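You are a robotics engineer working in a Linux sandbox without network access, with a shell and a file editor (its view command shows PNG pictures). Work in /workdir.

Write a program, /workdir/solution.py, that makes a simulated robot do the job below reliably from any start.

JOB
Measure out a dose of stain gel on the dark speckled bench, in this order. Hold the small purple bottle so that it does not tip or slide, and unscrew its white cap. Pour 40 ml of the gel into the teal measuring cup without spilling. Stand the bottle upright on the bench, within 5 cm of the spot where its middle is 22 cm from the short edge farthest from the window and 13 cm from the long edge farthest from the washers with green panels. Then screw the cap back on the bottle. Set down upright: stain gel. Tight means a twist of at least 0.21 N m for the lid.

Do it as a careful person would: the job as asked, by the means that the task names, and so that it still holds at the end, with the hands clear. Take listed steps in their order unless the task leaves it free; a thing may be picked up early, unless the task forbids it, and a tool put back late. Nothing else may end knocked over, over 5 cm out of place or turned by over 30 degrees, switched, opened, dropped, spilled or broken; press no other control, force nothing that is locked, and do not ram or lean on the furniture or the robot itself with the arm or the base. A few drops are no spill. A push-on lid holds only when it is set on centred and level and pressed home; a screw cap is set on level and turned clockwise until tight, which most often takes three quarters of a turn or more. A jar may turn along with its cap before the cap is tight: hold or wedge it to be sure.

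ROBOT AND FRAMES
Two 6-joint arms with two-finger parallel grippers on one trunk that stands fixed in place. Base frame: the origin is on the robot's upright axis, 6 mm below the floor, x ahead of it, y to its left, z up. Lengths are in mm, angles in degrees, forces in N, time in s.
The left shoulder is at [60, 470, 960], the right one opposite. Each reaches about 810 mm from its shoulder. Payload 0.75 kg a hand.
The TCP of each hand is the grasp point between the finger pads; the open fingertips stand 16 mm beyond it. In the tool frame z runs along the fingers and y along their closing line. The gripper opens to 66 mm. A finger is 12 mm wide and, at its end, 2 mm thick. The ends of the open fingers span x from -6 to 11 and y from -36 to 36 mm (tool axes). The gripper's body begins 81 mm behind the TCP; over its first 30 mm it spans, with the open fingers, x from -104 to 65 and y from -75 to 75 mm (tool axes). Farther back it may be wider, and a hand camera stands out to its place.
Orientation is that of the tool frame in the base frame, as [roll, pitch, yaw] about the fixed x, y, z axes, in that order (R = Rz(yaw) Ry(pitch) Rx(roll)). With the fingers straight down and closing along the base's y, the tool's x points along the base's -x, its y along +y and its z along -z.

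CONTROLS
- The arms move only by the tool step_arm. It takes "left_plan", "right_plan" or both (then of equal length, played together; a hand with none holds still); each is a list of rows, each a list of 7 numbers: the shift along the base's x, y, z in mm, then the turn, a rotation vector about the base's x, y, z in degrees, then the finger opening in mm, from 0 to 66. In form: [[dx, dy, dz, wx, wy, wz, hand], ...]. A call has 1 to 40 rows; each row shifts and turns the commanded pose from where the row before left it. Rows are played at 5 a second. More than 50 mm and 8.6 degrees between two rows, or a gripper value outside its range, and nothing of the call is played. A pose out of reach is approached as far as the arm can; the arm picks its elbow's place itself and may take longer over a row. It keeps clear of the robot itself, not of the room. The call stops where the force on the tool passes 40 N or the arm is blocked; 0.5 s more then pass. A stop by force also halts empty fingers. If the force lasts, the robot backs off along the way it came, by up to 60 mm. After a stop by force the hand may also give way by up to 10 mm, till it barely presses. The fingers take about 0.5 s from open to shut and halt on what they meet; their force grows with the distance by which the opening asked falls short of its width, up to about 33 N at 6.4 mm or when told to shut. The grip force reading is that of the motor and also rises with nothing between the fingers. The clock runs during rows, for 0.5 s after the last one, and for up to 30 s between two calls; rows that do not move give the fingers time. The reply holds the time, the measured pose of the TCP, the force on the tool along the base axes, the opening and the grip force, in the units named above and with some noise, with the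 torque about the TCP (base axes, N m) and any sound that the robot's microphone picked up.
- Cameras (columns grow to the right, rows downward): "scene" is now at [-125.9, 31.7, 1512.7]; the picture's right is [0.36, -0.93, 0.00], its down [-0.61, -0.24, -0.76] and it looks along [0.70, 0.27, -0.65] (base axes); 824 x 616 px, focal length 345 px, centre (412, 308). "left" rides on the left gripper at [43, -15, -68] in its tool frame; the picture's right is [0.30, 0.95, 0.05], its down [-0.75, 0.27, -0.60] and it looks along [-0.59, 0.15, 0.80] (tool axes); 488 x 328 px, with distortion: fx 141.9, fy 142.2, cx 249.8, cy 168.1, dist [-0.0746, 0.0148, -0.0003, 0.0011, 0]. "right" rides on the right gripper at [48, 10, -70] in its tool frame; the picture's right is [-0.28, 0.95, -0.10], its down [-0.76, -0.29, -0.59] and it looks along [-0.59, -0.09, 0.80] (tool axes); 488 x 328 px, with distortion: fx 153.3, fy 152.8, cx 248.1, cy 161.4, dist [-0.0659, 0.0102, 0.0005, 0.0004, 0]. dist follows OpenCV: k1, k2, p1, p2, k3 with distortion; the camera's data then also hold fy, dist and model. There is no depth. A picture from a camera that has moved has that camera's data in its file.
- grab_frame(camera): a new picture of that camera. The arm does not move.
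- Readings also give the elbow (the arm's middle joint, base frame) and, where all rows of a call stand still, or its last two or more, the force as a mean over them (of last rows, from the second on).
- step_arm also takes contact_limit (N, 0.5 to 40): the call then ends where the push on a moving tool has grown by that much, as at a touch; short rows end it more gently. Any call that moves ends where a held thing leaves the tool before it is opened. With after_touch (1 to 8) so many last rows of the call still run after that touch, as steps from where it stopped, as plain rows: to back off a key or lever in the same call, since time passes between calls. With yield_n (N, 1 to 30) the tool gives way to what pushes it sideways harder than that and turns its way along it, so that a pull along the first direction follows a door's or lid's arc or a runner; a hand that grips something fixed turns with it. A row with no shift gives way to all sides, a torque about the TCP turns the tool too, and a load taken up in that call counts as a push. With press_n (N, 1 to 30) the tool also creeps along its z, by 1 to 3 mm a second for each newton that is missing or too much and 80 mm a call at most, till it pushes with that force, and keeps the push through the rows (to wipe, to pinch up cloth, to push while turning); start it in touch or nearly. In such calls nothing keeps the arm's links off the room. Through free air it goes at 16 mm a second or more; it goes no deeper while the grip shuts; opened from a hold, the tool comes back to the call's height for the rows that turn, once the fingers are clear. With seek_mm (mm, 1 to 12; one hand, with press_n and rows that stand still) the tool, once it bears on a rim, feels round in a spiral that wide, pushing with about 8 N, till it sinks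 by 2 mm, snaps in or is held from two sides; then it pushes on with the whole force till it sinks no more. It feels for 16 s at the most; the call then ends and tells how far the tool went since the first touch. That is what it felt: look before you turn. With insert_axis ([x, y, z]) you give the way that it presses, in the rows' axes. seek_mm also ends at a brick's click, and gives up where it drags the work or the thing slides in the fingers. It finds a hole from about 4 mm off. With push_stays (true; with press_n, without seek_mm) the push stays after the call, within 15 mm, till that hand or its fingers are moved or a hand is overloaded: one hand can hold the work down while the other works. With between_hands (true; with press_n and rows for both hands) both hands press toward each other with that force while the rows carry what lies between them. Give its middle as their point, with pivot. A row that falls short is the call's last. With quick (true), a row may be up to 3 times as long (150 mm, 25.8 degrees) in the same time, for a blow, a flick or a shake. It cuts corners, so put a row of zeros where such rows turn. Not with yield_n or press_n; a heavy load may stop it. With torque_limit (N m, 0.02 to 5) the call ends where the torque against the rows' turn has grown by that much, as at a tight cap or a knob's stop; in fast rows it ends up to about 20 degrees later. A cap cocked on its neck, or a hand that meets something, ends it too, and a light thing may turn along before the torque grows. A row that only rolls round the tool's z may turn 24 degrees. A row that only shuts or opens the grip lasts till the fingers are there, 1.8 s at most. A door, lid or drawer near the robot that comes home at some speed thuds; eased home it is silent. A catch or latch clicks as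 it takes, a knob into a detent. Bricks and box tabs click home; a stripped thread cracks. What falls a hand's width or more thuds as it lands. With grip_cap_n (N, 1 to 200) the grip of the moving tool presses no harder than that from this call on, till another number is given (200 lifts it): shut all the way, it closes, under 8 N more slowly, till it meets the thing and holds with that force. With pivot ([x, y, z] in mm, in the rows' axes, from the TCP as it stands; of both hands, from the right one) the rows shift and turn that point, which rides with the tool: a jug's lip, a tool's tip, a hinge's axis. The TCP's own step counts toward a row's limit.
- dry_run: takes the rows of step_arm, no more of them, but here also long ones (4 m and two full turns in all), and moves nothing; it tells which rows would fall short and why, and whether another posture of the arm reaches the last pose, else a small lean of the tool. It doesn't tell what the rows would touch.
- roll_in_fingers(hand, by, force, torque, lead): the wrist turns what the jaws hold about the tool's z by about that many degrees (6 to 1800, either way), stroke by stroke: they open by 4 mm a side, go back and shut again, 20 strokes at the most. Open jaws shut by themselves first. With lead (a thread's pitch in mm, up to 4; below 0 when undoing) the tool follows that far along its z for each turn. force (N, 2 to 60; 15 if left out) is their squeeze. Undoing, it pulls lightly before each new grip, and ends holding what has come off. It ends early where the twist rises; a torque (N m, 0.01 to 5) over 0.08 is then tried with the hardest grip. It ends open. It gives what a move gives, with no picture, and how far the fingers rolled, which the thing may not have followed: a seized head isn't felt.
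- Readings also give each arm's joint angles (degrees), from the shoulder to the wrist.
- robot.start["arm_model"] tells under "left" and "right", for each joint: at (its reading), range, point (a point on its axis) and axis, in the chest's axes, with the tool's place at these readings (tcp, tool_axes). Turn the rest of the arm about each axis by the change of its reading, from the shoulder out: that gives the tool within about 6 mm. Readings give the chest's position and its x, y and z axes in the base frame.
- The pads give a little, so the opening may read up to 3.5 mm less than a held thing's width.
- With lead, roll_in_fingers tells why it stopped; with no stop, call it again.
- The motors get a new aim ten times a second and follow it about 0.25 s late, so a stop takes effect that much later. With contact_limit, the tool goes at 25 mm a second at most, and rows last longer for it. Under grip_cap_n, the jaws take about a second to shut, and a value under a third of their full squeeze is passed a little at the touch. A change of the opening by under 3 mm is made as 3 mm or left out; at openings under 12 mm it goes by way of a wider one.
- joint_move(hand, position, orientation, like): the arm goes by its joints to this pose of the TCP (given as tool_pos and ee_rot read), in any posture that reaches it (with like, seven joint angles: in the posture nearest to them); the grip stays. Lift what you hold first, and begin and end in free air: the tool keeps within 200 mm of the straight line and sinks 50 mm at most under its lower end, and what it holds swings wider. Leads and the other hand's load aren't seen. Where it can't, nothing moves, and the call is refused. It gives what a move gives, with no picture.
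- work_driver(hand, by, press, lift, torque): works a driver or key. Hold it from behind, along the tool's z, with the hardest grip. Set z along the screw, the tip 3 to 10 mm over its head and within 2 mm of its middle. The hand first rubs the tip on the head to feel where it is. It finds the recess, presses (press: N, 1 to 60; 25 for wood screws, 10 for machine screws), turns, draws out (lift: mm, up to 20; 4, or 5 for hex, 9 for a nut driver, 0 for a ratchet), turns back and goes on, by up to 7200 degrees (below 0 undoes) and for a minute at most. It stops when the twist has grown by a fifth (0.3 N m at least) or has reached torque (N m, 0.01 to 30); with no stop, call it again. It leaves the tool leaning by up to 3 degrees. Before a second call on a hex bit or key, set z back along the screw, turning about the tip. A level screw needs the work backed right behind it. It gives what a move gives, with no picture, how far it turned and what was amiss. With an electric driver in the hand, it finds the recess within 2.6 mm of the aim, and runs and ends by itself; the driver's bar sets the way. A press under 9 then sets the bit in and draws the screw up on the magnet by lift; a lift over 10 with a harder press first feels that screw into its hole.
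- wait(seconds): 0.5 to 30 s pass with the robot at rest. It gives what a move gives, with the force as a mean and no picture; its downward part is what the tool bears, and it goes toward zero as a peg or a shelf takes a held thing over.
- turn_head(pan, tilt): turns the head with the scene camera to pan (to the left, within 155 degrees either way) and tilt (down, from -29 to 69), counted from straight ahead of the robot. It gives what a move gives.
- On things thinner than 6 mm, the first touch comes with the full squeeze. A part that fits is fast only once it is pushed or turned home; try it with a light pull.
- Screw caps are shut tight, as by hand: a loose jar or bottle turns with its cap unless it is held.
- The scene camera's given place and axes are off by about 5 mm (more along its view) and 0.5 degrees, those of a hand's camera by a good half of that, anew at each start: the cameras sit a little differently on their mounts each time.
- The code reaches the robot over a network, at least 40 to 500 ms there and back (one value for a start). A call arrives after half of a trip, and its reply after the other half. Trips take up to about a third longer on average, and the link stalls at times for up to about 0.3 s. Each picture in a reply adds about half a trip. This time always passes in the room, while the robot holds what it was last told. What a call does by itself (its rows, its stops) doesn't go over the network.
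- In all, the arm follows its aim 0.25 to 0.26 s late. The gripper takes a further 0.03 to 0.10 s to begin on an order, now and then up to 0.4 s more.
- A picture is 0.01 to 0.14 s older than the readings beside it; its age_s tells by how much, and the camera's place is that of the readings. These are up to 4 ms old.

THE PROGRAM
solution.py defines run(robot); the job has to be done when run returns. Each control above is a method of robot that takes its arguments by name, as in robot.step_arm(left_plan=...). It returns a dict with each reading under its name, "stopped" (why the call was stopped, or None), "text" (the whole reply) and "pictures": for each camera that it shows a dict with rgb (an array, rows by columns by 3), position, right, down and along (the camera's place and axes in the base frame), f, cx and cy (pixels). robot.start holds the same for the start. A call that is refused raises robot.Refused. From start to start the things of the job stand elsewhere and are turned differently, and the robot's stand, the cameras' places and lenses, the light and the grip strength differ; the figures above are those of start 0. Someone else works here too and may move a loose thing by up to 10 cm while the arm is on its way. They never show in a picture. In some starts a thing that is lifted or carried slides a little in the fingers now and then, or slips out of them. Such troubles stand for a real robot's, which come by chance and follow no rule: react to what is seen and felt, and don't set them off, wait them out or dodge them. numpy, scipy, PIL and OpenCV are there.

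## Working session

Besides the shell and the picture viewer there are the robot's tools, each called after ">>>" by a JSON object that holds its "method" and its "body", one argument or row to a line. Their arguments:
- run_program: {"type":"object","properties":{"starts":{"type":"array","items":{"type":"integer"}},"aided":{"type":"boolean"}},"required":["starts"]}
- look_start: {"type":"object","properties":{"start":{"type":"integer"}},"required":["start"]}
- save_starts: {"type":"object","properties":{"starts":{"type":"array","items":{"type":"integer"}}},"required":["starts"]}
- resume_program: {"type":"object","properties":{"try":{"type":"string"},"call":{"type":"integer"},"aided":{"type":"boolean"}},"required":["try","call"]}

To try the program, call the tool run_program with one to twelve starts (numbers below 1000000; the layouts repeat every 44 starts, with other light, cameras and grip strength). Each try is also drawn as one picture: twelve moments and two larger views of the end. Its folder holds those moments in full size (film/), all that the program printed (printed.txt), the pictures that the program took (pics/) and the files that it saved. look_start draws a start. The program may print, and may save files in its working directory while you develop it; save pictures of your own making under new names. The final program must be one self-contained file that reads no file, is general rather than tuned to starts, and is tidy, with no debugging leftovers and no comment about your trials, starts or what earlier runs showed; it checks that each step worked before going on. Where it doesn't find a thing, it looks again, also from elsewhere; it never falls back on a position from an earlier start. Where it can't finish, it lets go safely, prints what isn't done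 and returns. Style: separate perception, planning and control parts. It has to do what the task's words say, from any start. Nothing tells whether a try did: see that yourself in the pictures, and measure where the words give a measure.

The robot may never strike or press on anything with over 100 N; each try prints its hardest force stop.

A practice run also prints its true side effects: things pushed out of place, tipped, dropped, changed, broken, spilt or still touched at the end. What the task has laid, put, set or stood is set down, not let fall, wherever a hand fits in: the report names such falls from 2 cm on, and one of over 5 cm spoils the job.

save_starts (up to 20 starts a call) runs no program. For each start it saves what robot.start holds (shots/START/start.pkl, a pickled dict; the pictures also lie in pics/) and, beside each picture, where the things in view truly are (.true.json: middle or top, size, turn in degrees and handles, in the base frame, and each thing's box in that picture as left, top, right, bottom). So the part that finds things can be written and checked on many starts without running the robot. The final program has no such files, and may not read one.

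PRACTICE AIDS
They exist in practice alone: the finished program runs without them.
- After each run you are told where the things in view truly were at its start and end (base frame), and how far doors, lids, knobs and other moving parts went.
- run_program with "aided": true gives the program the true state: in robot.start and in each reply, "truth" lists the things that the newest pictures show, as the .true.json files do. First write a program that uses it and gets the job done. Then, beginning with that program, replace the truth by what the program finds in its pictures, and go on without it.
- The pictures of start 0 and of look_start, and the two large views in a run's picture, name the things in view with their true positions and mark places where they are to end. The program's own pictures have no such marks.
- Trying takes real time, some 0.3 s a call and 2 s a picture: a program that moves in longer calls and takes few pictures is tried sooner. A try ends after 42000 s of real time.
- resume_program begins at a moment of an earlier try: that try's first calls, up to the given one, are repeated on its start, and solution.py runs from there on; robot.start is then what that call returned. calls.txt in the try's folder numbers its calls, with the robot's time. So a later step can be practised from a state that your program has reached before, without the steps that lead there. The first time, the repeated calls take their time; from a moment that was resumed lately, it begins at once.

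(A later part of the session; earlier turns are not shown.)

```bash
cd /workdir; cat src/5_job.py
```

```text
# =============================================================================
# The job
# =============================================================================

DOSE, SPOT_RADIUS = 40.0, 50.0
LEAST_SCORE = {"bottle": 0.33, "cup": 0.5, "close": 0.25}  # shares of an outline that are believed
BODY_WIDTH, CAP_WIDTH = (33.0, 48.0), (16.0, 30.0)
FULL_GRIP, TIGHTENING_GRIP, TIGHT_TWIST = 200.0, 22.0, 0.24
TOO_AWKWARD = 3.5


def between(value, limits):
    return limits[0] < value < limits[1]


class Scene:
    """Where the bench and the things on it are."""

    def __init__(self, rig):
        self.rig, self.survey = rig, rig.survey
        self.pan = rig.reading["head pan, tilt"][0]
        self.shapes = {"bottle": SHUT_BOTTLE, "cup": CUP}
        self.overviews, self.calibrated = [], set()
        self.corner = self.clutter = None

    @property
    def bottle(self):
        return self.survey.place("bottle")

    @property
    def cup(self):
        return self.survey.place("cup")

    @property
    def goal(self):
        return self.corner + self.survey.room @ GOAL

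    @property
    def posts(self):
        return np.vstack([posts_at(self.cup, 33.0, CUP_RIM), posts_at(self.clutter, 11.0, 48.0)])

    @property
    def places(self):
        return free_places(self.corner, self.survey.room, self.posts)

    def scan(self):
        """Pictures from the head, ever farther to either side of the work."""
        for aside in (0, -20, 20, -55, 55, -100, 100):
            yield self.rig.gaze(self.pan + aside)

    def find_window(self):
        views = []
        for asides in ((0, -60, 60), (-130, 130)):
            views += [self.rig.gaze(self.pan + aside) for aside in asides]
            heading = window_heading(views)
            if heading is not None:
                self.survey["heading"] = heading
                self.survey.note_lines(views[0], 0.5)
                return self.survey.solve()
        raise Trouble("the window isn't to be seen")

    def spot(self, view, name):
        """A thing in a picture from the head, or None, and whether it has left its known place."""
        seen = find_upright(view, self.shapes[name], np.array([500.0, 0.0, self.survey.height]), 900)
        if seen is None or seen.score < LEAST_SCORE[name]:
            return None, False
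        known = self.survey.place(name)
        return seen, known is not None and norm(np.cross(unit(seen.foot - view.origin), seen.foot - known)) > 12

    def find(self, *names):
        missing = list(names)
        for view in self.scan():
            for name in list(missing):
                seen, moved = self.spot(view, name)
                if seen is not None:
                    self.survey.note_thing(view, name, seen, moved)
                    missing.remove(name)
            if not missing:
                return self.survey.solve()
        raise Trouble(f"the {missing[0]} isn't to be seen standing on the bench")

    def has_changed(self, *names):
        """Whether one of these things, which an arm may hide, shows clearly in a new place."""
        view, changed = self.rig.look("scene"), False
        for name in names:
            seen, moved = self.spot(view, name)
            if moved and seen.score > LEAST_SCORE[name] + 0.08:
                self.survey.note_thing(view, name, seen, moved)
                self.survey.solve()
                changed = True
        return changed

    def map_bench(self):
        views = [self.survey.correct(view) for view in self.overviews]
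        self.corner = find_bench_corner(views, self.survey.room, self.cup)
        if self.corner is None:
            self.corner = find_bench_corner(list(self.scan()), self.survey.room, self.cup)
        if self.corner is None:
            raise Trouble("the bench's corner isn't to be seen")
        if self.clutter is None:
            self.clutter = find_clutter(views[0], self.corner, self.survey.room, self.cup)
        self.clutter[:, 2] = self.survey.height

    def explore(self):
        self.find_window()
        self.find("bottle", "cup")
        self.pan = bearing(self.bottle + self.cup)
        self.overviews = [self.rig.gaze(self.pan + aside, tilt) for aside, tilt in ((0, 45), (-25, 52), (12, 56))]
        self.map_bench()

    def calibrate(self, arm):
        """Learn how an arm's readings are off, from what its camera shows in several poses."""
        count = 0
        for _ in range(3):
            views = [arm.look()]
            for joints in survey_poses(arm.hand, self.bottle, self.posts):
                arm.swing(joints)
                views.append(arm.look())
            arm.park()
            for doubt in (5.0, 1.0):
                for view in views:
                    self.survey.note_lines(view, doubt)
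                self.survey.solve()
            self.find("bottle", "cup")
            for view, (name, shape) in itertools.product(views[1:], self.shapes.items()):
                seen = find_upright(self.survey.correct(view), shape, self.survey.place(name), 42, 20)
                if seen is not None and seen.score > LEAST_SCORE[name] + 0.08:
                    self.survey.note_thing(view, name, seen)
                    count += name == "bottle"
            self.survey.solve()
            if count >= 4:
                break
        self.calibrated.add(arm.hand)
        self.map_bench()


class Job:
    """One hand, the holder, has the bottle and pours; the other, the turner, works the cap."""

    def __init__(self, robot):
        self.rig = Rig(robot)
        self.scene = Scene(self.rig)
        self.holder, self.turner = self.rig.arms.values()
        self.hold = None
        self.poured, self.content = 0.0, FULL_BOTTLE
        self.tilt, self.unread = DRY_TILT, False  # the last tip, and whether its portion is still to be measured

    @property
    def shape(self):
        return self.scene.shapes["bottle"]

    @property
    def hand_gap(self):
        return self.turner.pose[0][2] - self.holder.pose[0][2]

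    # ---- the bottle ----

    def choose_hands(self):
        def cost(hand):
            pour = plan_pour(hand, USUAL_LOAD, self.scene.cup, self.scene.posts)
            hold = plan_at_goal(plan_hold, hand, self.scene.goal, self.scene.posts)
            return 2 * pour.cost + min(hold.cost, TOO_AWKWARD)

        hand = min(HANDS, key=cost)
        self.holder, self.turner = self.rig.arms[hand], self.rig.arms[OTHER[hand]]

    def come_over(self, arm, pose):
        arm.swing(hover(arm.hand, *pose, max(self.scene.survey.height + 175, pose[0][2] + 35)))

    @staticmethod
    def come_down(arm, pose):
        arm.go(pose[0] + 35 * UP, pose[1], within=15)
        arm.go(*pose, within=6)

    def withdraw(self, arm):
        if arm.parked:
            return
        tcp, axes = arm.pose
        tcp = tcp - 55 * unit(flat(axes[:, 2])) + 10 * UP
        arm.go(tcp, axes, within=15, stride=10)
        arm.go(tcp + 45 * UP, axes, within=25)
        arm.swing(hover(arm.hand, tcp, axes, self.scene.survey.height + 215))
        arm.park()

    def see_bottle(self, arm, foot):
        """The standing bottle near a point, as a hand's camera shows it, or None."""
        seen = find_upright(arm.look(), self.shape, foot, 24, 6)
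        return seen if seen is not None and seen.score > LEAST_SCORE["close"] else None

    def close_on_bottle(self, arm, foot, heading):
        """Close in on the bottle by sight and shut the fingers; tells whether they hold it."""
        for _ in range(5):
            seen = self.see_bottle(arm, foot)
            if seen is None:
                return False
            foot = seen.foot
            tcp, axes = body_grip(foot, heading)
            miss = (tcp - arm.pose[0]) @ about_z(heading)
            if norm(miss / [3.0, 2.5, 4.0]) < 1:
                break
            if abs(miss[1]) > 5 and miss[0] > 30:
                arm.go(*body_grip(foot, heading, miss[0]), within=4)
            arm.go(tcp, axes, stride=10)
        arm.grip(0.0, grip_cap_n=FULL_GRIP)
        if not between(arm.width, BODY_WIDTH):
            arm.grip(OPEN)
            return False
        arm.load = arm.as_load(track(arm.look(), self.shape, foot, UP, BODY_GRIP))
        return True

    def grasp_bottle(self, arm, plan):
        ready = body_grip(plan.foot, plan.heading, 60, 8)
        arm.opening = OPEN
        self.come_over(arm, ready)
        if self.scene.has_changed("bottle", "cup"):
            return False
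        self.come_down(arm, ready)
        return not self.scene.has_changed("cup") and self.close_on_bottle(arm, plan.foot, plan.heading)

    def hold_bottle(self):
        """Have the holder take the bottle where it stands, unless it has it."""
        arm, scene = self.holder, self.scene
        if arm.load or (not arm.parked and self.close_on_bottle(arm, self.hold.foot, self.hold.heading)):
            return
        for _ in range(4):
            self.withdraw(arm)
            scene.find("bottle", "cup")
            self.hold = plan_hold(arm.hand, scene.bottle, scene.posts)
            if self.hold.cost > TOO_AWKWARD:
                self.hold = plan_grasp(arm.hand, scene.bottle, scene.posts)
            if self.grasp_bottle(arm, self.hold):
                return
        raise Trouble("the bottle couldn't be taken again")

    def check_load(self, arm):
        """Note how the bottle sits in the fingers; unless they have it by its body, give it up."""
        foot, axis = arm.carried
        seen = track_held(arm.look(), self.shape, foot, axis, BODY_GRIP)
        if seen.score > LEAST_SCORE["close"] and (norm(seen.foot - foot) > 2.5 or angle_between(seen.axis, axis) > 2.5):
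            arm.load = arm.as_load(seen)
        if between(arm.width, BODY_WIDTH) and norm(arm.load.foot) < BODY_GRIP + 16:
            return
        if arm.width > CAP_WIDTH[0]:
            self.put_aside(arm)
        arm.release(OPEN)
        self.withdraw(arm)
        raise Slipped("the bottle slipped in the fingers")

    def lift_bottle(self, arm):
        for height, within, stride in ((30, 15, 8), (CARRY_LIFT, 12, 14)):
            rise = self.scene.survey.height + height - arm.carried[0][2]
            if rise > within:
                arm.go(arm.pose[0] + rise * UP, arm.pose[1], within, stride)
                self.check_load(arm)

    def swing_bottle(self, arm, plan):
        above = flat(plan.foot) + (self.scene.survey.height + CARRY_LIFT) * UP
        arm.swing(inverse(arm.hand, *upright_pose(arm.load, above, plan.heading)), step=4)

    def carry_bottle(self, arm, plan, height):
        """Bring the bottle, upright, to a height above a planned place."""
        self.lift_bottle(arm)
        self.swing_bottle(arm, plan)
        self.check_load(arm)
        arm.go(*upright_pose(arm.load, plan.foot + height * UP, plan.heading), within=6, stride=14)
        self.check_load(arm)

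    def lower_bottle(self, arm, place):
        """Lower the bottle until the bench bears it, and open the fingers; gives its foot."""
        bench = self.scene.survey.height
        if arm.carried[0][2] > bench + 14:
            arm.go(*upright_pose(arm.load, flat(place) + (bench + 12) * UP, arm.heading), within=5, stride=8)
        heights = [arm.carried[0][2] - bench]
        for _ in range(10):
            arm.shift(-4 * UP, stride=2.1)
            heights.append(arm.carried[0][2] - bench)
            if len(heights) > 2 and heights[-1] < 6 and heights[-3] - heights[-1] < 3:
                break
        foot = arm.carried[0]
        arm.release(OPEN)
        return foot

    def put_aside(self, arm):
        """Set the bottle down where it was just lifted, or else on a free part of the bench."""
        scene, place = self.scene, arm.carried[0]
        if place[2] > scene.survey.height + 20:
            plan = cheapest(plan_grasp(arm.hand, foot, scene.posts) for foot in scene.places)
            self.swing_bottle(arm, plan)
            place = plan.foot
        self.lower_bottle(arm, place)

    def stand_bottle(self, arm, plan):
        """Stand the bottle on a planned place; gives its foot."""
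        self.carry_bottle(arm, plan, 30)
        seen = self.see_bottle(arm, self.lower_bottle(arm, plan.foot))
        if seen is None:
            self.withdraw(arm)
            raise Slipped("the bottle doesn't stand where it was set down")
        return seen.foot

    def take_bottle(self):
        """Get hold of the bottle, after moving it if both hands can't work on it where it stands."""
        scene = self.scene
        for _ in range(12):
            self.choose_hands()
            holder = self.holder
            here = plan_hold(holder.hand, scene.bottle, scene.posts)
            better = cheapest(plan_hold(holder.hand, place, scene.posts) for place in scene.places)
            grasps = {arm: plan_grasp(arm.hand, scene.bottle, scene.posts) for arm in (holder, self.turner)}
            carrier = min(grasps, key=lambda arm: grasps[arm].cost)
            aloft = min(here.cost, better.cost) > 1.5 and carrier is holder
            stays = aloft or here.cost < better.cost + 0.5
            self.hold = grasps[holder] if aloft else here
            unready = [arm for arm in (grasps if stays else [carrier]) if arm.hand not in scene.calibrated]
            if unready:
                scene.calibrate(unready[-1])
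                continue
            if stays and self.grasp_bottle(holder, self.hold):
                return
            if not stays and self.grasp_bottle(carrier, grasps[carrier]):
                self.stand_bottle(carrier, plan_grasp(carrier.hand, better.foot, scene.posts))
            self.withdraw(holder if stays else carrier)
            scene.find("bottle", "cup")
        raise Trouble("the bottle couldn't be taken")

    def present_bottle(self):
        """Lift the held bottle between the arms if the turner can't get at it; tells whether it did."""
        if isinstance(self.hold, Hold):
            return False
        self.hold = plan_hold_aloft(self.holder.hand, self.scene.survey.height + 60, self.scene.posts)
        self.carry_bottle(self.holder, self.hold, 0)
        return True

    # ---- the cap ----

    def see_held_bottle(self, skew):
        """How far from the holder's reckoning the turner's camera shows the bottle's top, given a guess."""
        view, (foot, axis) = self.turner.look(), self.holder.carried
        seen = track(view, self.shape, foot + skew, axis, CAP_GRIP)
        wider = find_upright(view, self.shape, foot + skew, 36, 12)
        if wider is not None and wider.score > seen.score + 0.03:
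            seen = wider
        if seen.score < LEAST_SCORE["close"]:
            raise Trouble("the held bottle isn't to be seen from the other hand")
        return seen.foot - foot + CAP_GRIP * (seen.axis - axis)

    def find_cap(self):
        """Bring the turner's open fingers round the cap by sight; gives the way from the holder to the cap."""
        skew = np.zeros(3)
        for _ in range(4):
            skew = self.see_held_bottle(skew)
            foot, axis = self.holder.carried
            if not wears_cap(self.turner.view, foot + skew, axis):
                raise Trouble("the cap isn't on the bottle")
            centre = foot + skew + CAP_GRIP * axis
            if norm(centre - self.turner.pose[0]) < 6:
                break
            self.turner.go(centre, side_grip(self.hold.outer, 0.0), within=3, stride=10)
        return centre - self.holder.pose[0]

    def sweep(self, centre, heading):
        """Swing the turner round a point to a heading; gives the angle that it has turned."""
        self.turner.take_stock()
        tcp, start = self.turner.pose[0], heading + wrap(self.turner.heading - heading)
        shares = np.linspace(0, 1, int(abs(heading - start) / 5) + 2)[1:]
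        self.turner.follow([(tcp + s * (centre - tcp), side_grip(start + s * (heading - start), 0.0)) for s in shares])
        return abs(wrap(self.turner.heading - start))

    def stroke(self, to_cap, start, end, grip):
        """Take the cap at one heading and turn it to another; gives the angle."""
        turner, centre = self.turner, self.holder.pose[0] + to_cap
        self.sweep(centre, start)
        if norm(turner.pose[0] - centre) > 3:
            turner.go(centre, side_grip(start, 0.0), within=3)
        turner.grip(0.0, grip_cap_n=grip)
        if not between(turner.width, CAP_WIDTH) or not between(self.holder.width, BODY_WIDTH):
            raise Trouble("the fingers missed the cap or lost the bottle")
        return self.sweep(flat(centre) + (turner.pose[0][2] + THREAD_LEAD * (end - start) / 360) * UP, end)

    def cap_lifts(self):
        """Pull lightly on the cap, and tell whether it leaves the bottle behind."""
        before = self.hand_gap
        self.turner.take_stock()
        for _ in range(3):
            self.turner.shift(11 * UP, stride=4)
            if self.hand_gap - before > 7:
                self.turner.shift(35 * UP)
                return True
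        self.turner.shift(-33 * UP, stride=8)
        return False

    def check_cap(self):
        """Make sure that the turner has the cap, and see how it sits in the fingers."""
        turner = self.turner
        if turner.load is None or not between(turner.width, CAP_WIDTH):
            turner.load = None
            raise Trouble("the cap isn't in the fingers")
        seen = track(turner.look(), CAP, *turner.carried, 11.0)
        if seen.score > LEAST_SCORE["close"]:
            turner.load = turner.as_load(seen)

    def unscrew(self):
        """Turn the cap stroke by stroke until it lifts off."""
        turner, hold = self.turner, self.hold
        ready = cap_grip(self.holder.carried[0], hold.outer, 55)
        turner.opening = AJAR
        self.come_over(turner, ready)
        to_cap, turned = None, 0.0
        while True:
            if to_cap is None:
                self.come_down(turner, ready)
                to_cap = self.find_cap()
            turned += self.stroke(to_cap, hold.low, hold.high, FULL_GRIP)
            if turned > 240 and self.cap_lifts():
                if between(turner.width, CAP_WIDTH):
                    break
                to_cap = None
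            turner.release(AJAR)
            if turned > 1200:
                raise Trouble("the cap doesn't come off")
        tcp, axes = turner.pose
        turner.go(tcp + 10 * UP - 60 * axes[:, 2], axes, within=15)
        turner.load = Load((CAP_SEAT + THREAD_LEAD - CAP_GRIP) * UP @ axes, UP @ axes)
        self.scene.shapes["bottle"] = OPEN_BOTTLE
        self.check_cap()
        turner.park()

    def cap_offset(self, skew):
        """The way from the bottle's mouth to the rim of the held cap, as both hands see it."""
        (foot, axis), (rim, cap_axis) = self.holder.carried, self.turner.carried
        information, total = np.zeros((3, 3)), np.zeros(3)
        for arm, shift, slack in ((self.holder, 0.0, 4.0), (self.turner, skew, 1.5)):
            view = arm.look()
            neck = fit_outline(view, OPEN_BOTTLE, foot + shift, axis, slack=4, lean=1, pivot=LIP)
            cap = fit_outline(view, CAP, rim + shift - skew, cap_axis, slack=slack, lean=0.6, pivot=0)
            sight = unit(cap.foot - view.origin)
            weight = np.linalg.inv(4 * (neck.spread + cap.spread) + 4 * np.outer(sight, sight))
            information, total = information + weight, total + weight @ (cap.foot - neck.foot - LIP * neck.axis)
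        return np.linalg.solve(information, total)

    def centre_cap(self, heading, skew):
        """Bring the cap over the neck by sight; gives what is left of its offset, and the level tool axes."""
        turner = self.turner
        foot, axis = self.holder.carried
        tcp, axes = upright_pose(turner.load, foot + skew + (LIP + 20) * axis, heading)
        turner.go(tcp, axes, within=4, stride=8)
        offset = self.cap_offset(skew)
        for _ in range(6):
            if norm((offset - 11 * UP) @ about_z(heading) / [1.3, 2.5, 10.0]) < 1:
                break
            turner.take_stock()
            turner.line(turner.pose[0] - offset + 11 * UP, axes, stride=4)
            offset = self.cap_offset(skew)
        return offset, axes

    def seat_cap(self):
        """Set the cap on the neck, and make sure that it has sunk to the thread and hides it."""
        holder, turner = self.holder, self.turner
        heading = min(self.hold.outer + SHORT_STROKE, self.hold.high)
        ready = cap_grip(holder.carried[0], heading, 50, 45)
        self.come_over(turner, ready)
        self.come_down(turner, ready)
        for _ in range(6):
            self.check_cap()
            skew = self.see_held_bottle(np.zeros(3))
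            offset, axes = self.centre_cap(heading, skew)
            mouth, touching = turner.aimed_pose[0] + axes @ turner.load.foot - offset, self.hand_gap - offset[2]
            for pose in hooking_poses(turner.hand, turner.load, axes, mouth, offset[2]):
                turner.line(*pose, stride=1.5, swing=2)
            foot, axis = holder.carried
            if (self.hand_gap < touching - 9 and wears_cap(holder.look(), foot, axis)
                    and wears_cap(turner.look(), foot + skew, axis)):
                self.scene.shapes["bottle"] = SHUT_BOTTLE
                return
            turner.shift(55 * UP)
            turner.go(*ready, within=6)
        raise Trouble("the cap doesn't go onto the neck")

    def tighten(self):
        """Turn the cap until it resists twice running; the light grip slips before the thread can strip."""
        turner, hold = self.turner, self.hold
        turner.relax()
        turned = self.sweep(turner.pose[0] - 3 * UP, hold.low)
        rim, axis = turner.carried
        to_cap, twists, firm = rim + (CAP_GRIP - CAP_SEAT - 2) * axis - self.holder.pose[0], [], 0
        turner.release(AJAR)
        while firm < 2:
            if turned > 900:
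                raise Trouble("the cap doesn't feel tight")
            start = min(hold.low + 30, hold.high) if firm else hold.high
            turned += self.stroke(to_cap, start, hold.low, TIGHTENING_GRIP if turned < 600 else FULL_GRIP)
            twists.append(turner.twist)
            firm = firm + 1 if twists[-1] - np.median(twists[:3]) > TIGHT_TWIST and turned > 240 else 0
            turner.release(AJAR)

    # ---- the dose ----

    def see_cup(self, cup, tilt, depth):
        """Carry the bottle beside the cup's expected place; gives the cup as seen from there, or None."""
        arm, posts = self.holder, self.scene.posts
        pour = plan_pour(arm.hand, arm.load, cup, posts)
        if pour.cost > TOO_AWKWARD:
            raise Trouble("the cup is out of reach")
        peek = plan_peek(arm.hand, arm.view, arm.load, cup, posts, inverse(arm.hand, pour.tcp, pour.axes), tilt, depth)
        arm.swing(inverse(arm.hand, peek.tcp, peek.axes), step=3)
        self.check_load(arm)
        return find_upright(arm.view, CUP, cup, 24, 9)

    def reach_cup(self):
        """The cup's place, as the holder sees it."""
        arm, scene = self.holder, self.scene
        for _ in range(3):
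            seen = self.see_cup(scene.cup, LOOK_TILT, CUP_RIM)
            if seen is not None:
                return seen.foot
            aside = body_grip(scene.cup, bearing(scene.cup - SHOULDER[arm.hand]), 180)
            arm.swing(hover(arm.hand, *aside, scene.survey.height + 200), step=4)
            scene.find("cup")
        raise Trouble("the cup isn't to be seen from the hand")

    def tip_to(self, tilt):
        """Roll the bottle to a tilt, the last of the way slowly, hold it there a moment and roll it back."""
        arm = self.holder

        def roll_through(tilts):
            start, axes = arm.aim, arm.pose[1]
            arm.play([start + roll_to_tilt(arm.hand, axes, arm.load, t) * np.eye(6)[5] for t in tilts])

        def tilt_now():
            return angle_between(arm.carried[1], UP)

        roll_through([*np.arange(tilt_now(), tilt - 5, 3.0)[1:], *np.arange(tilt - 5, tilt - 0.5), *[tilt] * 9])
        self.tilt, self.unread = tilt_now(), True
        roll_through([*np.arange(self.tilt - 2, PEEK_TILT, -4.0), PEEK_TILT])

    def pour_portion(self, cup):
        """Pour a portion that stays short of the dose, unless the cup has been moved; tells whether it did."""
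        arm = self.holder
        pour = plan_pour(arm.hand, arm.load, cup, self.scene.posts)
        axes = tilted(arm.hand, pour.axes, arm.load, min(self.tilt, PEEK_TILT))
        arm.swing(inverse(arm.hand, pour.tcp + 45 * UP, axes), step=3)
        self.check_load(arm)
        if self.scene.has_changed("cup"):
            return False
        arm.go(pour_pose(arm.hand, axes, arm.load, cup)[0], axes, within=7, stride=14)
        self.tip_to(plan_tilt(self.content, DOSE - self.poured))
        arm.take_stock()
        arm.shift(50 * UP, stride=14)
        return True

    def read_dose(self, cup):
        """Look into the cup and note how much it holds; gives its place."""
        for _ in range(3):
            seen = self.see_cup(cup, PEEK_TILT, 0)
            amount = seen and cup_volume(gel_level(self.holder.view, seen)) - self.poured
            if seen is not None and amount > -6:
                self.poured, self.unread = self.poured + amount, False
                self.content = content_after(self.tilt, max(amount, 0.0))
                return seen.foot
            cup = self.reach_cup()
        raise Trouble("the level in the cup isn't to be seen")

    # ---- the steps ----

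    def open_bottle(self):
        if self.scene.corner is None:
            for arm in self.rig.arms.values():
                arm.unfold()
            self.scene.explore()
        else:
            self.scene.find("bottle", "cup")
        self.take_bottle()
        aloft = self.present_bottle()
        self.unscrew()
        if not aloft:  # let the bottle settle upright before it is lifted
            self.hold = self.hold._replace(foot=self.lower_bottle(self.holder, self.holder.carried[0]))

    def pour(self):
        if self.shape is not OPEN_BOTTLE:
            raise Trouble("the bottle isn't open")
        self.hold_bottle()
        self.scene.has_changed("cup")
        self.lift_bottle(self.holder)
        cup = self.reach_cup()
        for _ in range(14):
            cup = self.read_dose(cup) if self.unread or self.pour_portion(cup) else self.reach_cup()
            if self.poured > DOSE - 1.7:
                break
        if abs(self.poured - DOSE) > 4:
            raise Trouble(f"the cup holds {self.poured:.0f} ml")

    def stand_at_goal(self):
        if self.hold is None:
            raise Trouble("the bottle wasn't found")
        self.retire_turner()
        self.hold_bottle()
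        where = self.holder.hand, self.scene.goal, self.scene.posts
        plan = plan_at_goal(plan_hold, *where)
        if plan.cost > TOO_AWKWARD or self.shape is SHUT_BOTTLE:
            plan = plan_at_goal(plan_grasp, *where)
        self.hold = plan._replace(foot=self.stand_bottle(self.holder, plan))

    def close_bottle(self):
        if self.shape is not OPEN_BOTTLE:
            raise Trouble("the cap wasn't taken off")
        self.check_cap()
        self.hold_bottle()
        self.present_bottle()
        self.seat_cap()
        self.tighten()

    def return_bottle(self):
        """Bring the bottle back to its spot if it had to be lifted to be closed."""
        if self.hold is not None and norm(self.hold.foot - self.scene.goal) > SPOT_RADIUS - 5:
            self.stand_at_goal()

    def let_go(self):
        """Set down whatever is still held, and take the hands away."""
        self.retire_turner()
        if self.holder.load:
            self.put_aside(self.holder)
        self.withdraw(self.holder)
        if self.turner.load:
            self.lay_cap_down()

    def retire_turner(self):
        if not self.turner.load and self.turner.opening < AJAR:
            self.turner.release(AJAR)
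        self.withdraw(self.turner)

    def lay_cap_down(self):
        turner, scene = self.turner, self.scene
        posts = np.vstack([scene.posts, posts_at(self.hold.foot, 25.0, LIP)])
        _, tcp, axes = plan_lay_down(turner.hand, free_places(scene.corner, scene.survey.room, posts), posts)
        turner.swing(inverse(turner.hand, tcp + 150 * UP, axes))
        turner.go(tcp, axes, within=4, stride=10)
        turner.release(AJAR)
        turner.go(tcp + 150 * UP, axes, within=25)
        turner.park()

    def check_result(self):
        if self.hold is not None:
            self.scene.find("bottle", "cup")
            if norm(self.scene.bottle - self.scene.goal) > SPOT_RADIUS:
                raise Trouble("the bottle stands too far from its spot")


def run(robot):
    job = Job(robot)
    steps = [("unscrewing the cap", job.open_bottle), ("pouring 40 ml", job.pour),
             ("standing the bottle on its spot", job.stand_at_goal), ("screwing the cap on", job.close_bottle),
             ("bringing the bottle back to its spot", job.return_bottle), ("taking the hands away", job.let_go),
             ("leaving bottle and cup in place", job.check_result)]
    for task, step in steps:
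        for tries_left in (2, 1, 0):
            try:
                step()
                break
            except (Trouble, robot.Refused) as trouble:
                if not (isinstance(trouble, Slipped) and tries_left):
                    print(f"Not done: {task} ({trouble}).")
                    break
    print(f"The cup holds about {job.poured:.0f} ml.")
```

```bash
cd /workdir; cat src/4_control.py; cat src/3_planning.py
```

```text
# =============================================================================
# Control
# =============================================================================

PLAY = np.array([0.12, 1.0, 0.35, 0.3, 0.3, 0.2])  # how far friction keeps each joint behind its aim
MOST_TRIM = np.array([1.0, 1.8, 1.8, 3.0, 3.0, 3.0])  # bounds the push on whatever is in the way
PARKED = np.array([0.0, -25.0, 130.0, 0.0, -20.0, 0.0])


def droop(motors):
    """How far the arm's weight bends its joints."""
    return np.array([0.0, 1.4 / 600, 0.0, 0.0, 0.0, 0.0]) * norm(flat(forward("left", motors)[0] - SHOULDER["left"]))


class Trouble(Exception):
    """A step of the job can't be finished."""


class Slipped(Trouble):
    """The fingers have lost their hold on the bottle, which has to be taken anew."""


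class Rig:
    """The robot with its latest reading, its two arms and its calibration."""

    def __init__(self, robot):
        self.robot, self.survey = robot, Survey()
        self.reading = robot.wait(seconds=0.5)
        self.arms = {hand: Arm(self, hand) for hand in HANDS}

    def call(self, control, **arguments):
        self.reading = getattr(self.robot, control)(**arguments)

    def look(self, camera):
        picture = self.robot.grab_frame(camera=camera)["pictures"][camera]
        return self.survey.correct(View(camera, picture, self.reading))

    def gaze(self, pan, tilt=38.0):
        self.call("turn_head", pan=float(np.clip(pan, -150, 150)), tilt=tilt)
        return self.look("scene")


class Arm:
    """One arm, moved in calibrated poses and aimed ahead by the play of its joints."""

    def __init__(self, rig, hand):
        self.rig, self.hand = rig, hand
        self.opening, self.load, self.view = OPEN, None, None
        self.count_from(self.motors)

    @property
    def motors(self):
        return read_joints(self.rig.reading, self.hand)

    @property
    def offsets(self):
        return self.rig.survey.offsets(self.hand)

    @property
    def pose(self):
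        return forward(self.hand, self.motors + self.offsets)

    @property
    def aimed_pose(self):
        return forward(self.hand, self.aim + self.offsets)

    @property
    def heading(self):
        return bearing(self.pose[1][:, 2])

    @property
    def parked(self):
        return np.abs(self.motors - PARKED).max() < 15

    @property
    def width(self):
        return self.rig.reading[self.hand + "_grip_width"]

    @property
    def twist(self):
        return self.rig.reading[self.hand + "_moment"][2]

    @property
    def carried(self):
        """Foot and axis of the held thing."""
        tcp, axes = self.pose
        return tcp + axes @ self.load.foot, axes @ self.load.axis

    def as_load(self, sighting):
        """A sighted thing in the tool frame; the fingers keep it square to their closing line."""
        tcp, axes = self.pose
        return Load((sighting.foot - tcp) @ axes, unit(sighting.axis @ axes * [1, 0, 1]))

    def look(self):
        self.view = self.rig.look(self.hand)
        return self.view

    def count_from(self, command):
        self.command, self.aim = command, command + droop(command)
        self.lead, self.trim = np.zeros((2, 6))

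    def take_stock(self):
        """Count further moves from where the arm has got to."""
        self.aim = self.motors
        lag = self.command + droop(self.aim) - self.trim - self.aim
        self.lead = np.clip(lag, -PLAY, PLAY)
        self.trim = np.clip(self.trim + lag - self.lead, -MOST_TRIM, MOST_TRIM)

    def rows_to(self, motors):
        self.aim, self.lead = motors, np.clip(self.lead + 8 * (motors - self.aim), -PLAY, PLAY)
        command = motors + self.lead + self.trim - droop(motors)
        command = np.clip(command, [-170, -90, ELBOW_CRANK + 12, -172, -110, -172], 172)
        (tcp, axes), (next_tcp, next_axes) = forward(self.hand, self.command), forward(self.hand, command)
        shift, spin = next_tcp - tcp, turn_vector(next_axes @ axes.T)
        count = int(max(norm(shift) / 48.0, norm(spin) / 8.4, np.abs(command - self.command).max() / 14.0)) + 1
        self.command = command
        return [np.hstack([shift / count, spin / count, self.opening]).tolist()] * count

    def play(self, path, **options):
        """Pass through these motor angles; tells whether the arm got through without a stop."""
        rows = [row for motors in path for row in self.rows_to(motors)]
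        for first in range(0, len(rows), 40):
            self.rig.call("step_arm", **{self.hand + "_plan": rows[first:first + 40]}, **options)
            if self.rig.reading["stopped"]:
                self.count_from(self.motors)
                return False
        return True

    def follow(self, poses, **options):
        path = [self.aim]
        for tcp, axes in poses:
            path.append(inverse(self.hand, tcp, axes, path[-1] + self.offsets) - self.offsets)
        return self.play(path[1:], **options)

    def line(self, tcp, axes, stride=18.0, swing=5.0):
        """Move straight on from the last aim."""
        start, start_axes = self.aimed_pose
        spin = turn_vector(axes @ start_axes.T)
        count = int(max(norm(tcp - start) / stride, norm(spin) / swing)) + 1
        shares = np.arange(1, count + 1) / count
        return self.follow([(start + s * (tcp - start), turn(s * spin) @ start_axes) for s in shares])

    def shift(self, step, stride=5.0):
        tcp, axes = self.aimed_pose
        return self.line(tcp + step, axes, stride)

    def go(self, tcp, axes, within=2.0, stride=18.0):
        """Move through free air until the readings agree with the pose."""
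        for _ in range(5):
            self.take_stock()
            if not self.line(tcp, axes, stride) or norm(self.pose[0] - tcp) < within:
                break

    def swing(self, joints, step=6.0):
        """Move all joints evenly to these angles."""
        self.take_stock()
        for count in itertools.count(2):
            path = np.linspace(self.aim, joints - self.offsets, count)
            poses = [forward(self.hand, q) for q in path]
            if np.abs(path[1] - path[0]).max() < 2 * step and all(
                    norm(b[0] - a[0]) < 6 * step and norm(turn_vector(b[1] @ a[1].T)) < step
                    for a, b in zip(poses, poses[1:])):
                return self.play(path[1:])

    def jump(self, motors):
        """Change the wrist's posture, which rows can't do."""
        tcp, axes = forward(self.hand, motors)
        side = SIDE[self.hand]
        self.rig.call("joint_move", hand=self.hand, position=tcp.tolist(),
                      orientation=Rotation.from_matrix(axes).as_euler("xyz", degrees=True).tolist(),
                      like=np.insert(motors * [side, 1, 1, side, 1, side], 2, 0.0).tolist())
        self.count_from(motors)

    def unfold(self):
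        """Go from the fingers pointing down to the parked pose, in which the wrist is bent up."""
        self.swing(PARKED + [0, 0, -5, 0, 32, 0])
        self.jump(PARKED)

    def park(self):
        self.swing(PARKED)

    def relax(self):
        """Stop pushing on whatever the hand or its load touches."""
        self.aim, self.lead = self.motors, np.zeros(6)
        self.play([self.aim])

    def grip(self, opening, **options):
        self.opening = opening
        self.play([self.aim] * 2, **options)

    def release(self, opening):
        self.relax()
        self.grip(opening)
        self.load = None


# =============================================================================
# Planning
# =============================================================================

GOAL = np.array([220.0, 130.0, 0.0])  # from the bench's corner, along its long and its short edge
BODY_GRIP, BODY_PITCH, CAP_GRIP = 65.0, 10.0, 124.0
OPEN, AJAR = 66.0, 46.0
SHORT_STROKE, THREAD_LEAD = 20.0, 3.0
CARRY_LIFT, POUR_HEIGHT = 100.0, 112.0
LOOK_TILT, DRY_TILT, PEEK_TILT, LAST_TILT = 42.0, 58.0, 68.0, 105.0
FULL_BOTTLE, FLOW = 120.0, 4.0  # ml; ml in one tip for each mm that the gel stands over the lip

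Load = namedtuple("Load", "foot axis")  # a held thing, in the tool frame
Pose = namedtuple("Pose", "cost tcp axes")
Grasp = namedtuple("Grasp", "cost foot heading")
Hold = namedtuple("Hold", "cost foot heading low high outer")  # a grasp with the other hand's headings
USUAL_LOAD = Load(-BODY_GRIP * UP @ side_grip(0.0, BODY_PITCH), UP @ side_grip(0.0, BODY_PITCH))


def cheapest(plans):
    return min(plans, key=lambda plan: plan.cost)


def posts_at(feet, radius, height):
    """Upright cylinders as rows of (x, y, top, radius)."""
    feet = np.reshape(feet, (-1, 3))
    return np.column_stack([feet + height * UP, np.full(len(feet), radius)])


def finger_spheres(opening):
    finger = np.array([[2, 1, 8, 9], [4, 5, -20, 15], [20, 10, -48, 16], [-5, 12, -52, 17], [0, 17, -88, 26]])
    finger = finger + [0, opening / 2, 0, 0]
    return np.vstack([finger, finger * [1, -1, 1, 1]])


def hand_spheres(hand, opening):
    """Spheres that cover a gripper, as rows of (tool x, y, z, radius)."""
    body = [[0, 0, -115, 38], [0, 0, -165, 38], [0, 0, -215, 38], [-68, 0, -105, 40], [45, 14 * SIDE[hand], -80, 24]]
    return np.vstack([finger_spheres(opening), body])


def bottle_spheres(load):
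    heights, radii = [8, 24, 40, 56, 72, 88, 104, 120], [23, 23, 23, 23, 22, 16, 13, 12]
    return np.column_stack([load.foot + np.outer(heights, load.axis), radii])


def clearance(spheres, tcp, axes, posts):
    centres = (tcp + spheres[:, :3] @ axes.T)[:, None]
    beside = np.maximum(norm(centres[..., :2] - posts[:, :2]) - posts[:, 3], 0.0)
    above = np.maximum(centres[..., 2] - posts[:, 2], 0.0)
    return (np.hypot(beside, above) - spheres[:, 3:]).min()


def excess(value, easy, limit):
    """0 up to the easy value, 1 at the limit, and steeply more beyond it."""
    share = np.maximum((value - easy) / (limit - easy), 0.0)
    return share ** 4 + 20 * np.maximum(share - 1, 0.0)


def strain(hand, tcp, axes, posts, opening=OPEN):
    """How awkward a pose is: below 1 it can be used."""
    q, wrist = inverse(hand, tcp, axes), wrist_offset(hand, tcp, axes)
    return (excess(norm(wrist), 520, 594) + excess(norm(flat(wrist)), 230, 120)
            + excess(abs(q[3]), 110, 166) + excess(abs(q[5]), 120, 166)
            + excess(q[4], -26, -9) + excess(q[4], -70, -100)
            + excess(clearance(hand_spheres(hand, opening), tcp, axes, posts), 30, 2))


def body_grip(foot, heading, back=0.0, lift=0.0):
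    return foot + about_z(heading) @ [-back, 0.0, BODY_GRIP + lift], side_grip(heading, BODY_PITCH)


def cap_grip(foot, heading, back=0.0, lift=0.0):
    return foot + about_z(heading) @ [-back, 0.0, CAP_GRIP + lift], side_grip(heading, 0.0)


def hover(hand, tcp, axes, height):
    """Joint angles at an easy reach, from which the hand can come down to a pose."""
    wrist = flat(wrist_offset(hand, tcp, axes))
    nearer = unit(wrist) * min(490.0 - norm(wrist), 0.0)
    return inverse(hand, flat(tcp) + nearer + height * UP, axes)


def headings_around(hand, foot, width):
    return bearing(foot - SHOULDER[hand]) + np.arange(-width, width + 1, 5.0)


def grasp_costs(hand, foot, posts):
    """Headings from which a hand might take the bottle's body, and how awkward each is."""
    headings = headings_around(hand, foot, 65)
    return headings, np.array([max(strain(hand, *body_grip(foot, h, back, lift), posts)
                                   for back, lift in ((0, 0), (55, 5), (0, 40))) for h in headings])


def plan_grasp(hand, foot, posts):
    headings, costs = grasp_costs(hand, foot, posts)
    costs = costs + 1e-4 * np.abs(headings - headings.mean())
    return Grasp(costs.min(), foot, headings[costs.argmin()])


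def plan_hold(holder, foot, posts):
    """How one hand holds the bottle while the other swings round its cap, well clear of the first."""
    turner, side = OTHER[holder], SIDE[holder]
    holds, hold_costs = grasp_costs(holder, foot, posts)
    turns = headings_around(turner, foot, 50)
    turn_costs = [strain(turner, *cap_grip(foot, h), posts, AJAR) for h in turns]
    raised_costs = [strain(turner, *cap_grip(foot, h, 0, 42), posts, AJAR) for h in turns]
    plans = []
    for low, high in itertools.combinations(range(len(turns)), 2):
        sweep = turns[high] - turns[low]
        if SHORT_STROKE - 1 < sweep < 66:
            inner, outer = (high, low) if side > 0 else (low, high)
            apart = side * (holds - turns[inner])
            costs = (hold_costs + max(*turn_costs[low:high + 1], raised_costs[outer]) + 0.5 * (20 / sweep) ** 2
                     + excess(apart, 120, 92) + excess(apart, 120, 180))
            plans.append(Hold(costs.min(), foot, holds[costs.argmin()], turns[low], turns[high], turns[outer]))
    return cheapest(plans)


def crowding(foot, posts):
    return excess((norm(foot[:2] - posts[:, :2]) - posts[:, 3]).min(), 60, 32)


def plan_at_goal(planner, hand, goal, posts):
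    """The best grasp or hold at the goal or a little beside it."""
    feet = [goal] + [goal + about_z(a) @ [r, 0, 0] for r in (16.0, 32.0) for a in range(0, 360, 30)]
    plans = [planner(hand, foot, posts) for foot in feet]
    return min(plans, key=lambda plan: plan.cost + crowding(plan.foot, posts) + (norm(plan.foot - goal) / 45) ** 2)


def free_places(corner, room, posts):
    """Points all over the free end of the bench."""
    feet = corner + lattice(np.array([135.0, 135.0, 0.0]), [90, 90, 0], 45.0) @ room.T
    return [foot for foot in feet if crowding(foot, posts) < 0.02]


def plan_hold_aloft(holder, height, posts):
    """The best hold in the air, between the arms."""
    return cheapest(plan_hold(holder, foot, posts) for foot in lattice([400.0, 0.0, height], [60, 60, 0], 60.0))


def plan_lay_down(hand, places, posts):
    """A pose that brings the held cap down to the bench."""
    poses = [(place + 20 * UP, side_grip(heading, 42.0))
             for place in places for heading in headings_around(hand, place, 50)]
    return cheapest(Pose(max(strain(hand, tcp + lift * UP, axes, posts, AJAR) for lift in (0, 40)), tcp, axes)
                    for tcp, axes in poses)


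def survey_poses(hand, foot, posts):
    """Joint angles from which a hand's camera sees the bottle and the room in several ways."""
    stations = [(0, 5, 0, 140, 220), (20, 15, -70, 90, 180), (25, 22, 0, 90, 155),
                (0, 10, 0, 110, 170), (-25, 22, 0, 90, 155), (-20, 15, 70, 90, 180)]

    def poses(skew, retreat):
        middle = bearing(foot - SHOULDER[hand]) + skew
        origin = foot - about_z(middle) @ [retreat, 0.0, 0.0]
        return [(origin + about_z(middle + aside) @ [-back, 0.0, height], side_grip(middle + aside, pitch, roll))
                for aside, pitch, roll, back, height in stations]

    def cost(choice):
        return max(strain(hand, *pose, posts) for pose in poses(*choice)) + abs(choice[0]) / 200 + choice[1] / 300

    choices = itertools.product(SIDE[hand] * np.array([0, -20, -40, 20, 40]), range(0, 400, 30))
    return [inverse(hand, *pose) for pose in poses(*min(choices, key=cost))]


def upright_pose(load, foot, heading):
    """Tool pose that stands a held thing on a point."""
    axes = side_grip(heading, 0.0)
    axes = turn_onto(axes @ load.axis, UP) @ axes
    return foot - axes @ load.foot, axes


def hooking_poses(hand, load, axes, mouth, height):
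    """Tool poses that lean the cap, hook its low side over the neck, which centres it, and level it."""
    low = SIDE[hand] * unit(np.cross(axes[:, 2], UP))
    for aside, rise, lean in ((4, height, 14), (4, -5, 14), (-10, -9, 14), (-10, -13, 0), (0, -20, 0), (0, -28, 0)):
        leaning = turn(lean * np.cross(UP, low)) @ axes
        yield mouth + aside * low + rise * UP - leaning @ load.foot, leaning


def roll_to_tilt(hand, axes, load, tilt):
    """Roll about the tool's z that tilts the held bottle outward, this far from the vertical."""
    up = UP @ axes
    cos = (np.cos(np.radians(tilt)) - up[2] * load.axis[2]) / (norm(up[:2]) * norm(load.axis[:2]))
    return wrap(bearing(up) - bearing(load.axis) + SIDE[hand] * np.degrees(np.arccos(np.clip(cos, -1, 1))))


def tilted(hand, axes, load, tilt):
    return axes @ about_z(roll_to_tilt(hand, axes, load, tilt))


def pour_pose(hand, axes, load, cup):
    """Pose at the resting tilt from which a roll alone pours into the middle of the cup."""
    level = tilted(hand, axes, load, 88.0)
    lip = cup + POUR_HEIGHT * UP - 7.0 * level @ load.axis
    return lip - level @ (load.foot + LIP * load.axis), tilted(hand, axes, load, PEEK_TILT)


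def plan_pour(hand, load, cup, posts):
    plans = []
    for heading, pitch in itertools.product(headings_around(hand, cup, 50), (3.0, 9.0, 15.0)):
        tcp, axes = pour_pose(hand, side_grip(heading, pitch), load, cup)
        cost = max(strain(hand, tcp + lift * UP, tilted(hand, axes, load, tilt), posts, 42.0)
                   for lift, tilt in ((50, PEEK_TILT), (0, PEEK_TILT), (0, LAST_TILT)))
        inward = SIDE[hand] * wrap(heading - bearing(cup - SHOULDER[hand]))
        plans.append(Pose(cost + abs(inward + 12) / 200 + pitch / 300, tcp, axes))
    return cheapest(plans)


def sight_cost(view, tcp, axes, load, cup, depth):
    """How badly a hand camera sees the whole cup, and its far wall down to a height."""
    ring = np.array([about_z(a)[0] for a in range(0, 360, 30)])
    outline = np.vstack([cup + z * UP + CUP_WALL.radius(z) * ring for z in (0.0, CUP_RIM)])
    pixels = view.project(outline)
    margin = np.minimum(pixels, np.array(view.rgb.shape[1::-1]) - pixels).min() / view.focal[0]
    spheres = np.vstack([bottle_spheres(load), finger_spheres(42.0)])
    centres = tcp + spheres[:, :3] @ axes.T - view.origin
    free = (norm(np.cross(unit(outline - view.origin)[:, None], centres)) - spheres[:, 3]).min()
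    eye, wall = view.origin - cup, cup + 26.0 * unit(flat(cup - view.origin))
    lowest = CUP_RIM - 55.0 * (eye[2] - CUP_RIM) / max(norm(flat(eye)) - 30.0, 1.0)
    blur = 1.0 / norm(view.project(wall + 21 * UP) - view.project(wall + 20 * UP))
    return excess(margin, 0.14, -0.03) + excess(free, 8, -2) + excess(lowest, depth - 14, depth + 6) + blur / 4


def plan_peek(hand, view, load, cup, posts, near, tilt, depth):
    """Pose from which the pouring hand's camera looks past its tilted bottle into the cup."""
    sights = []
    for pitch in (8.0, 16.0, 23.0, 30.0, 37.0):
        axes = tilted(hand, side_grip(0.0, pitch), load, tilt)
        for aside, rise, reach in itertools.product(range(34, 59, 6), (0, 8, 16), (165, 190, 220, 255)):
            sight = axes @ turn([SIDE[hand] * aside, 0, 0]) @ about_y(-rise)[:, 2]
            tcp = cup + 30 * UP - reach * sight - axes @ view.mount[0]
            cost = sight_cost(view.carried(tcp, axes), tcp, axes, load, cup, depth)
            sights.append(Pose(cost + excess(clearance(bottle_spheres(load), tcp, axes, posts), 40, 10), tcp, axes))
    plans = []
    for sight in sorted(sights, key=lambda pose: pose.cost)[:50]:
        for heading in headings_around(hand, cup, 40):
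            tcp, axes = cup + about_z(heading) @ (sight.tcp - cup), about_z(heading) @ sight.axes
            detour = np.abs(inverse(hand, tcp, axes) - near).max() / 400
            plans.append(Pose(sight.cost + strain(hand, tcp, axes, posts, 42.0) + detour, tcp, axes))
    return cheapest(plans)


def outflow(content, tilt):
    """Millilitres that one tip to a tilt lets out: the gel flows the faster the higher it stands over the lip."""
    heights, heads = np.arange(2.5, LIP, 1.0), np.arange(0.0, 60.0, 0.5)
    radii = np.interp(heights, *np.vstack([LABEL.profile[:2], CONE.profile]).T) - 1.2
    slope = np.radians(90.0 - tilt)
    surface = np.clip(((LIP - heights) * np.tan(slope) - radii[-1] + heads[:, None] / np.cos(slope)) / radii, -1, 1)
    volumes = (radii ** 2 * (np.arccos(-surface) + surface * np.sqrt(1 - surface ** 2))).sum(1) / 1000
    left = content
    for _ in range(20):
        left = left - FLOW * np.interp(left, volumes, heads) / 20
    return content - left


def content_after(tilt, amount):
    """The most gel that can be left in the bottle after a tip to a tilt has let this amount out."""
    contents = np.arange(amount, amount + FULL_BOTTLE, 0.25)
    return contents[outflow(contents, tilt) <= amount + 0.1].max() - amount


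def plan_tilt(content, missing):
    """The tilt for the next portion; the more is missing, the more of it is left for later portions."""
    portion = missing - 0.5 - max(0.35 * (missing - 4), 0.0)
    tilts = np.arange(PEEK_TILT + 5, LAST_TILT, 0.25)
    return tilts[[outflow(max(content, missing + 3), tilt) <= portion for tilt in tilts]].max(initial=tilts[0])
```

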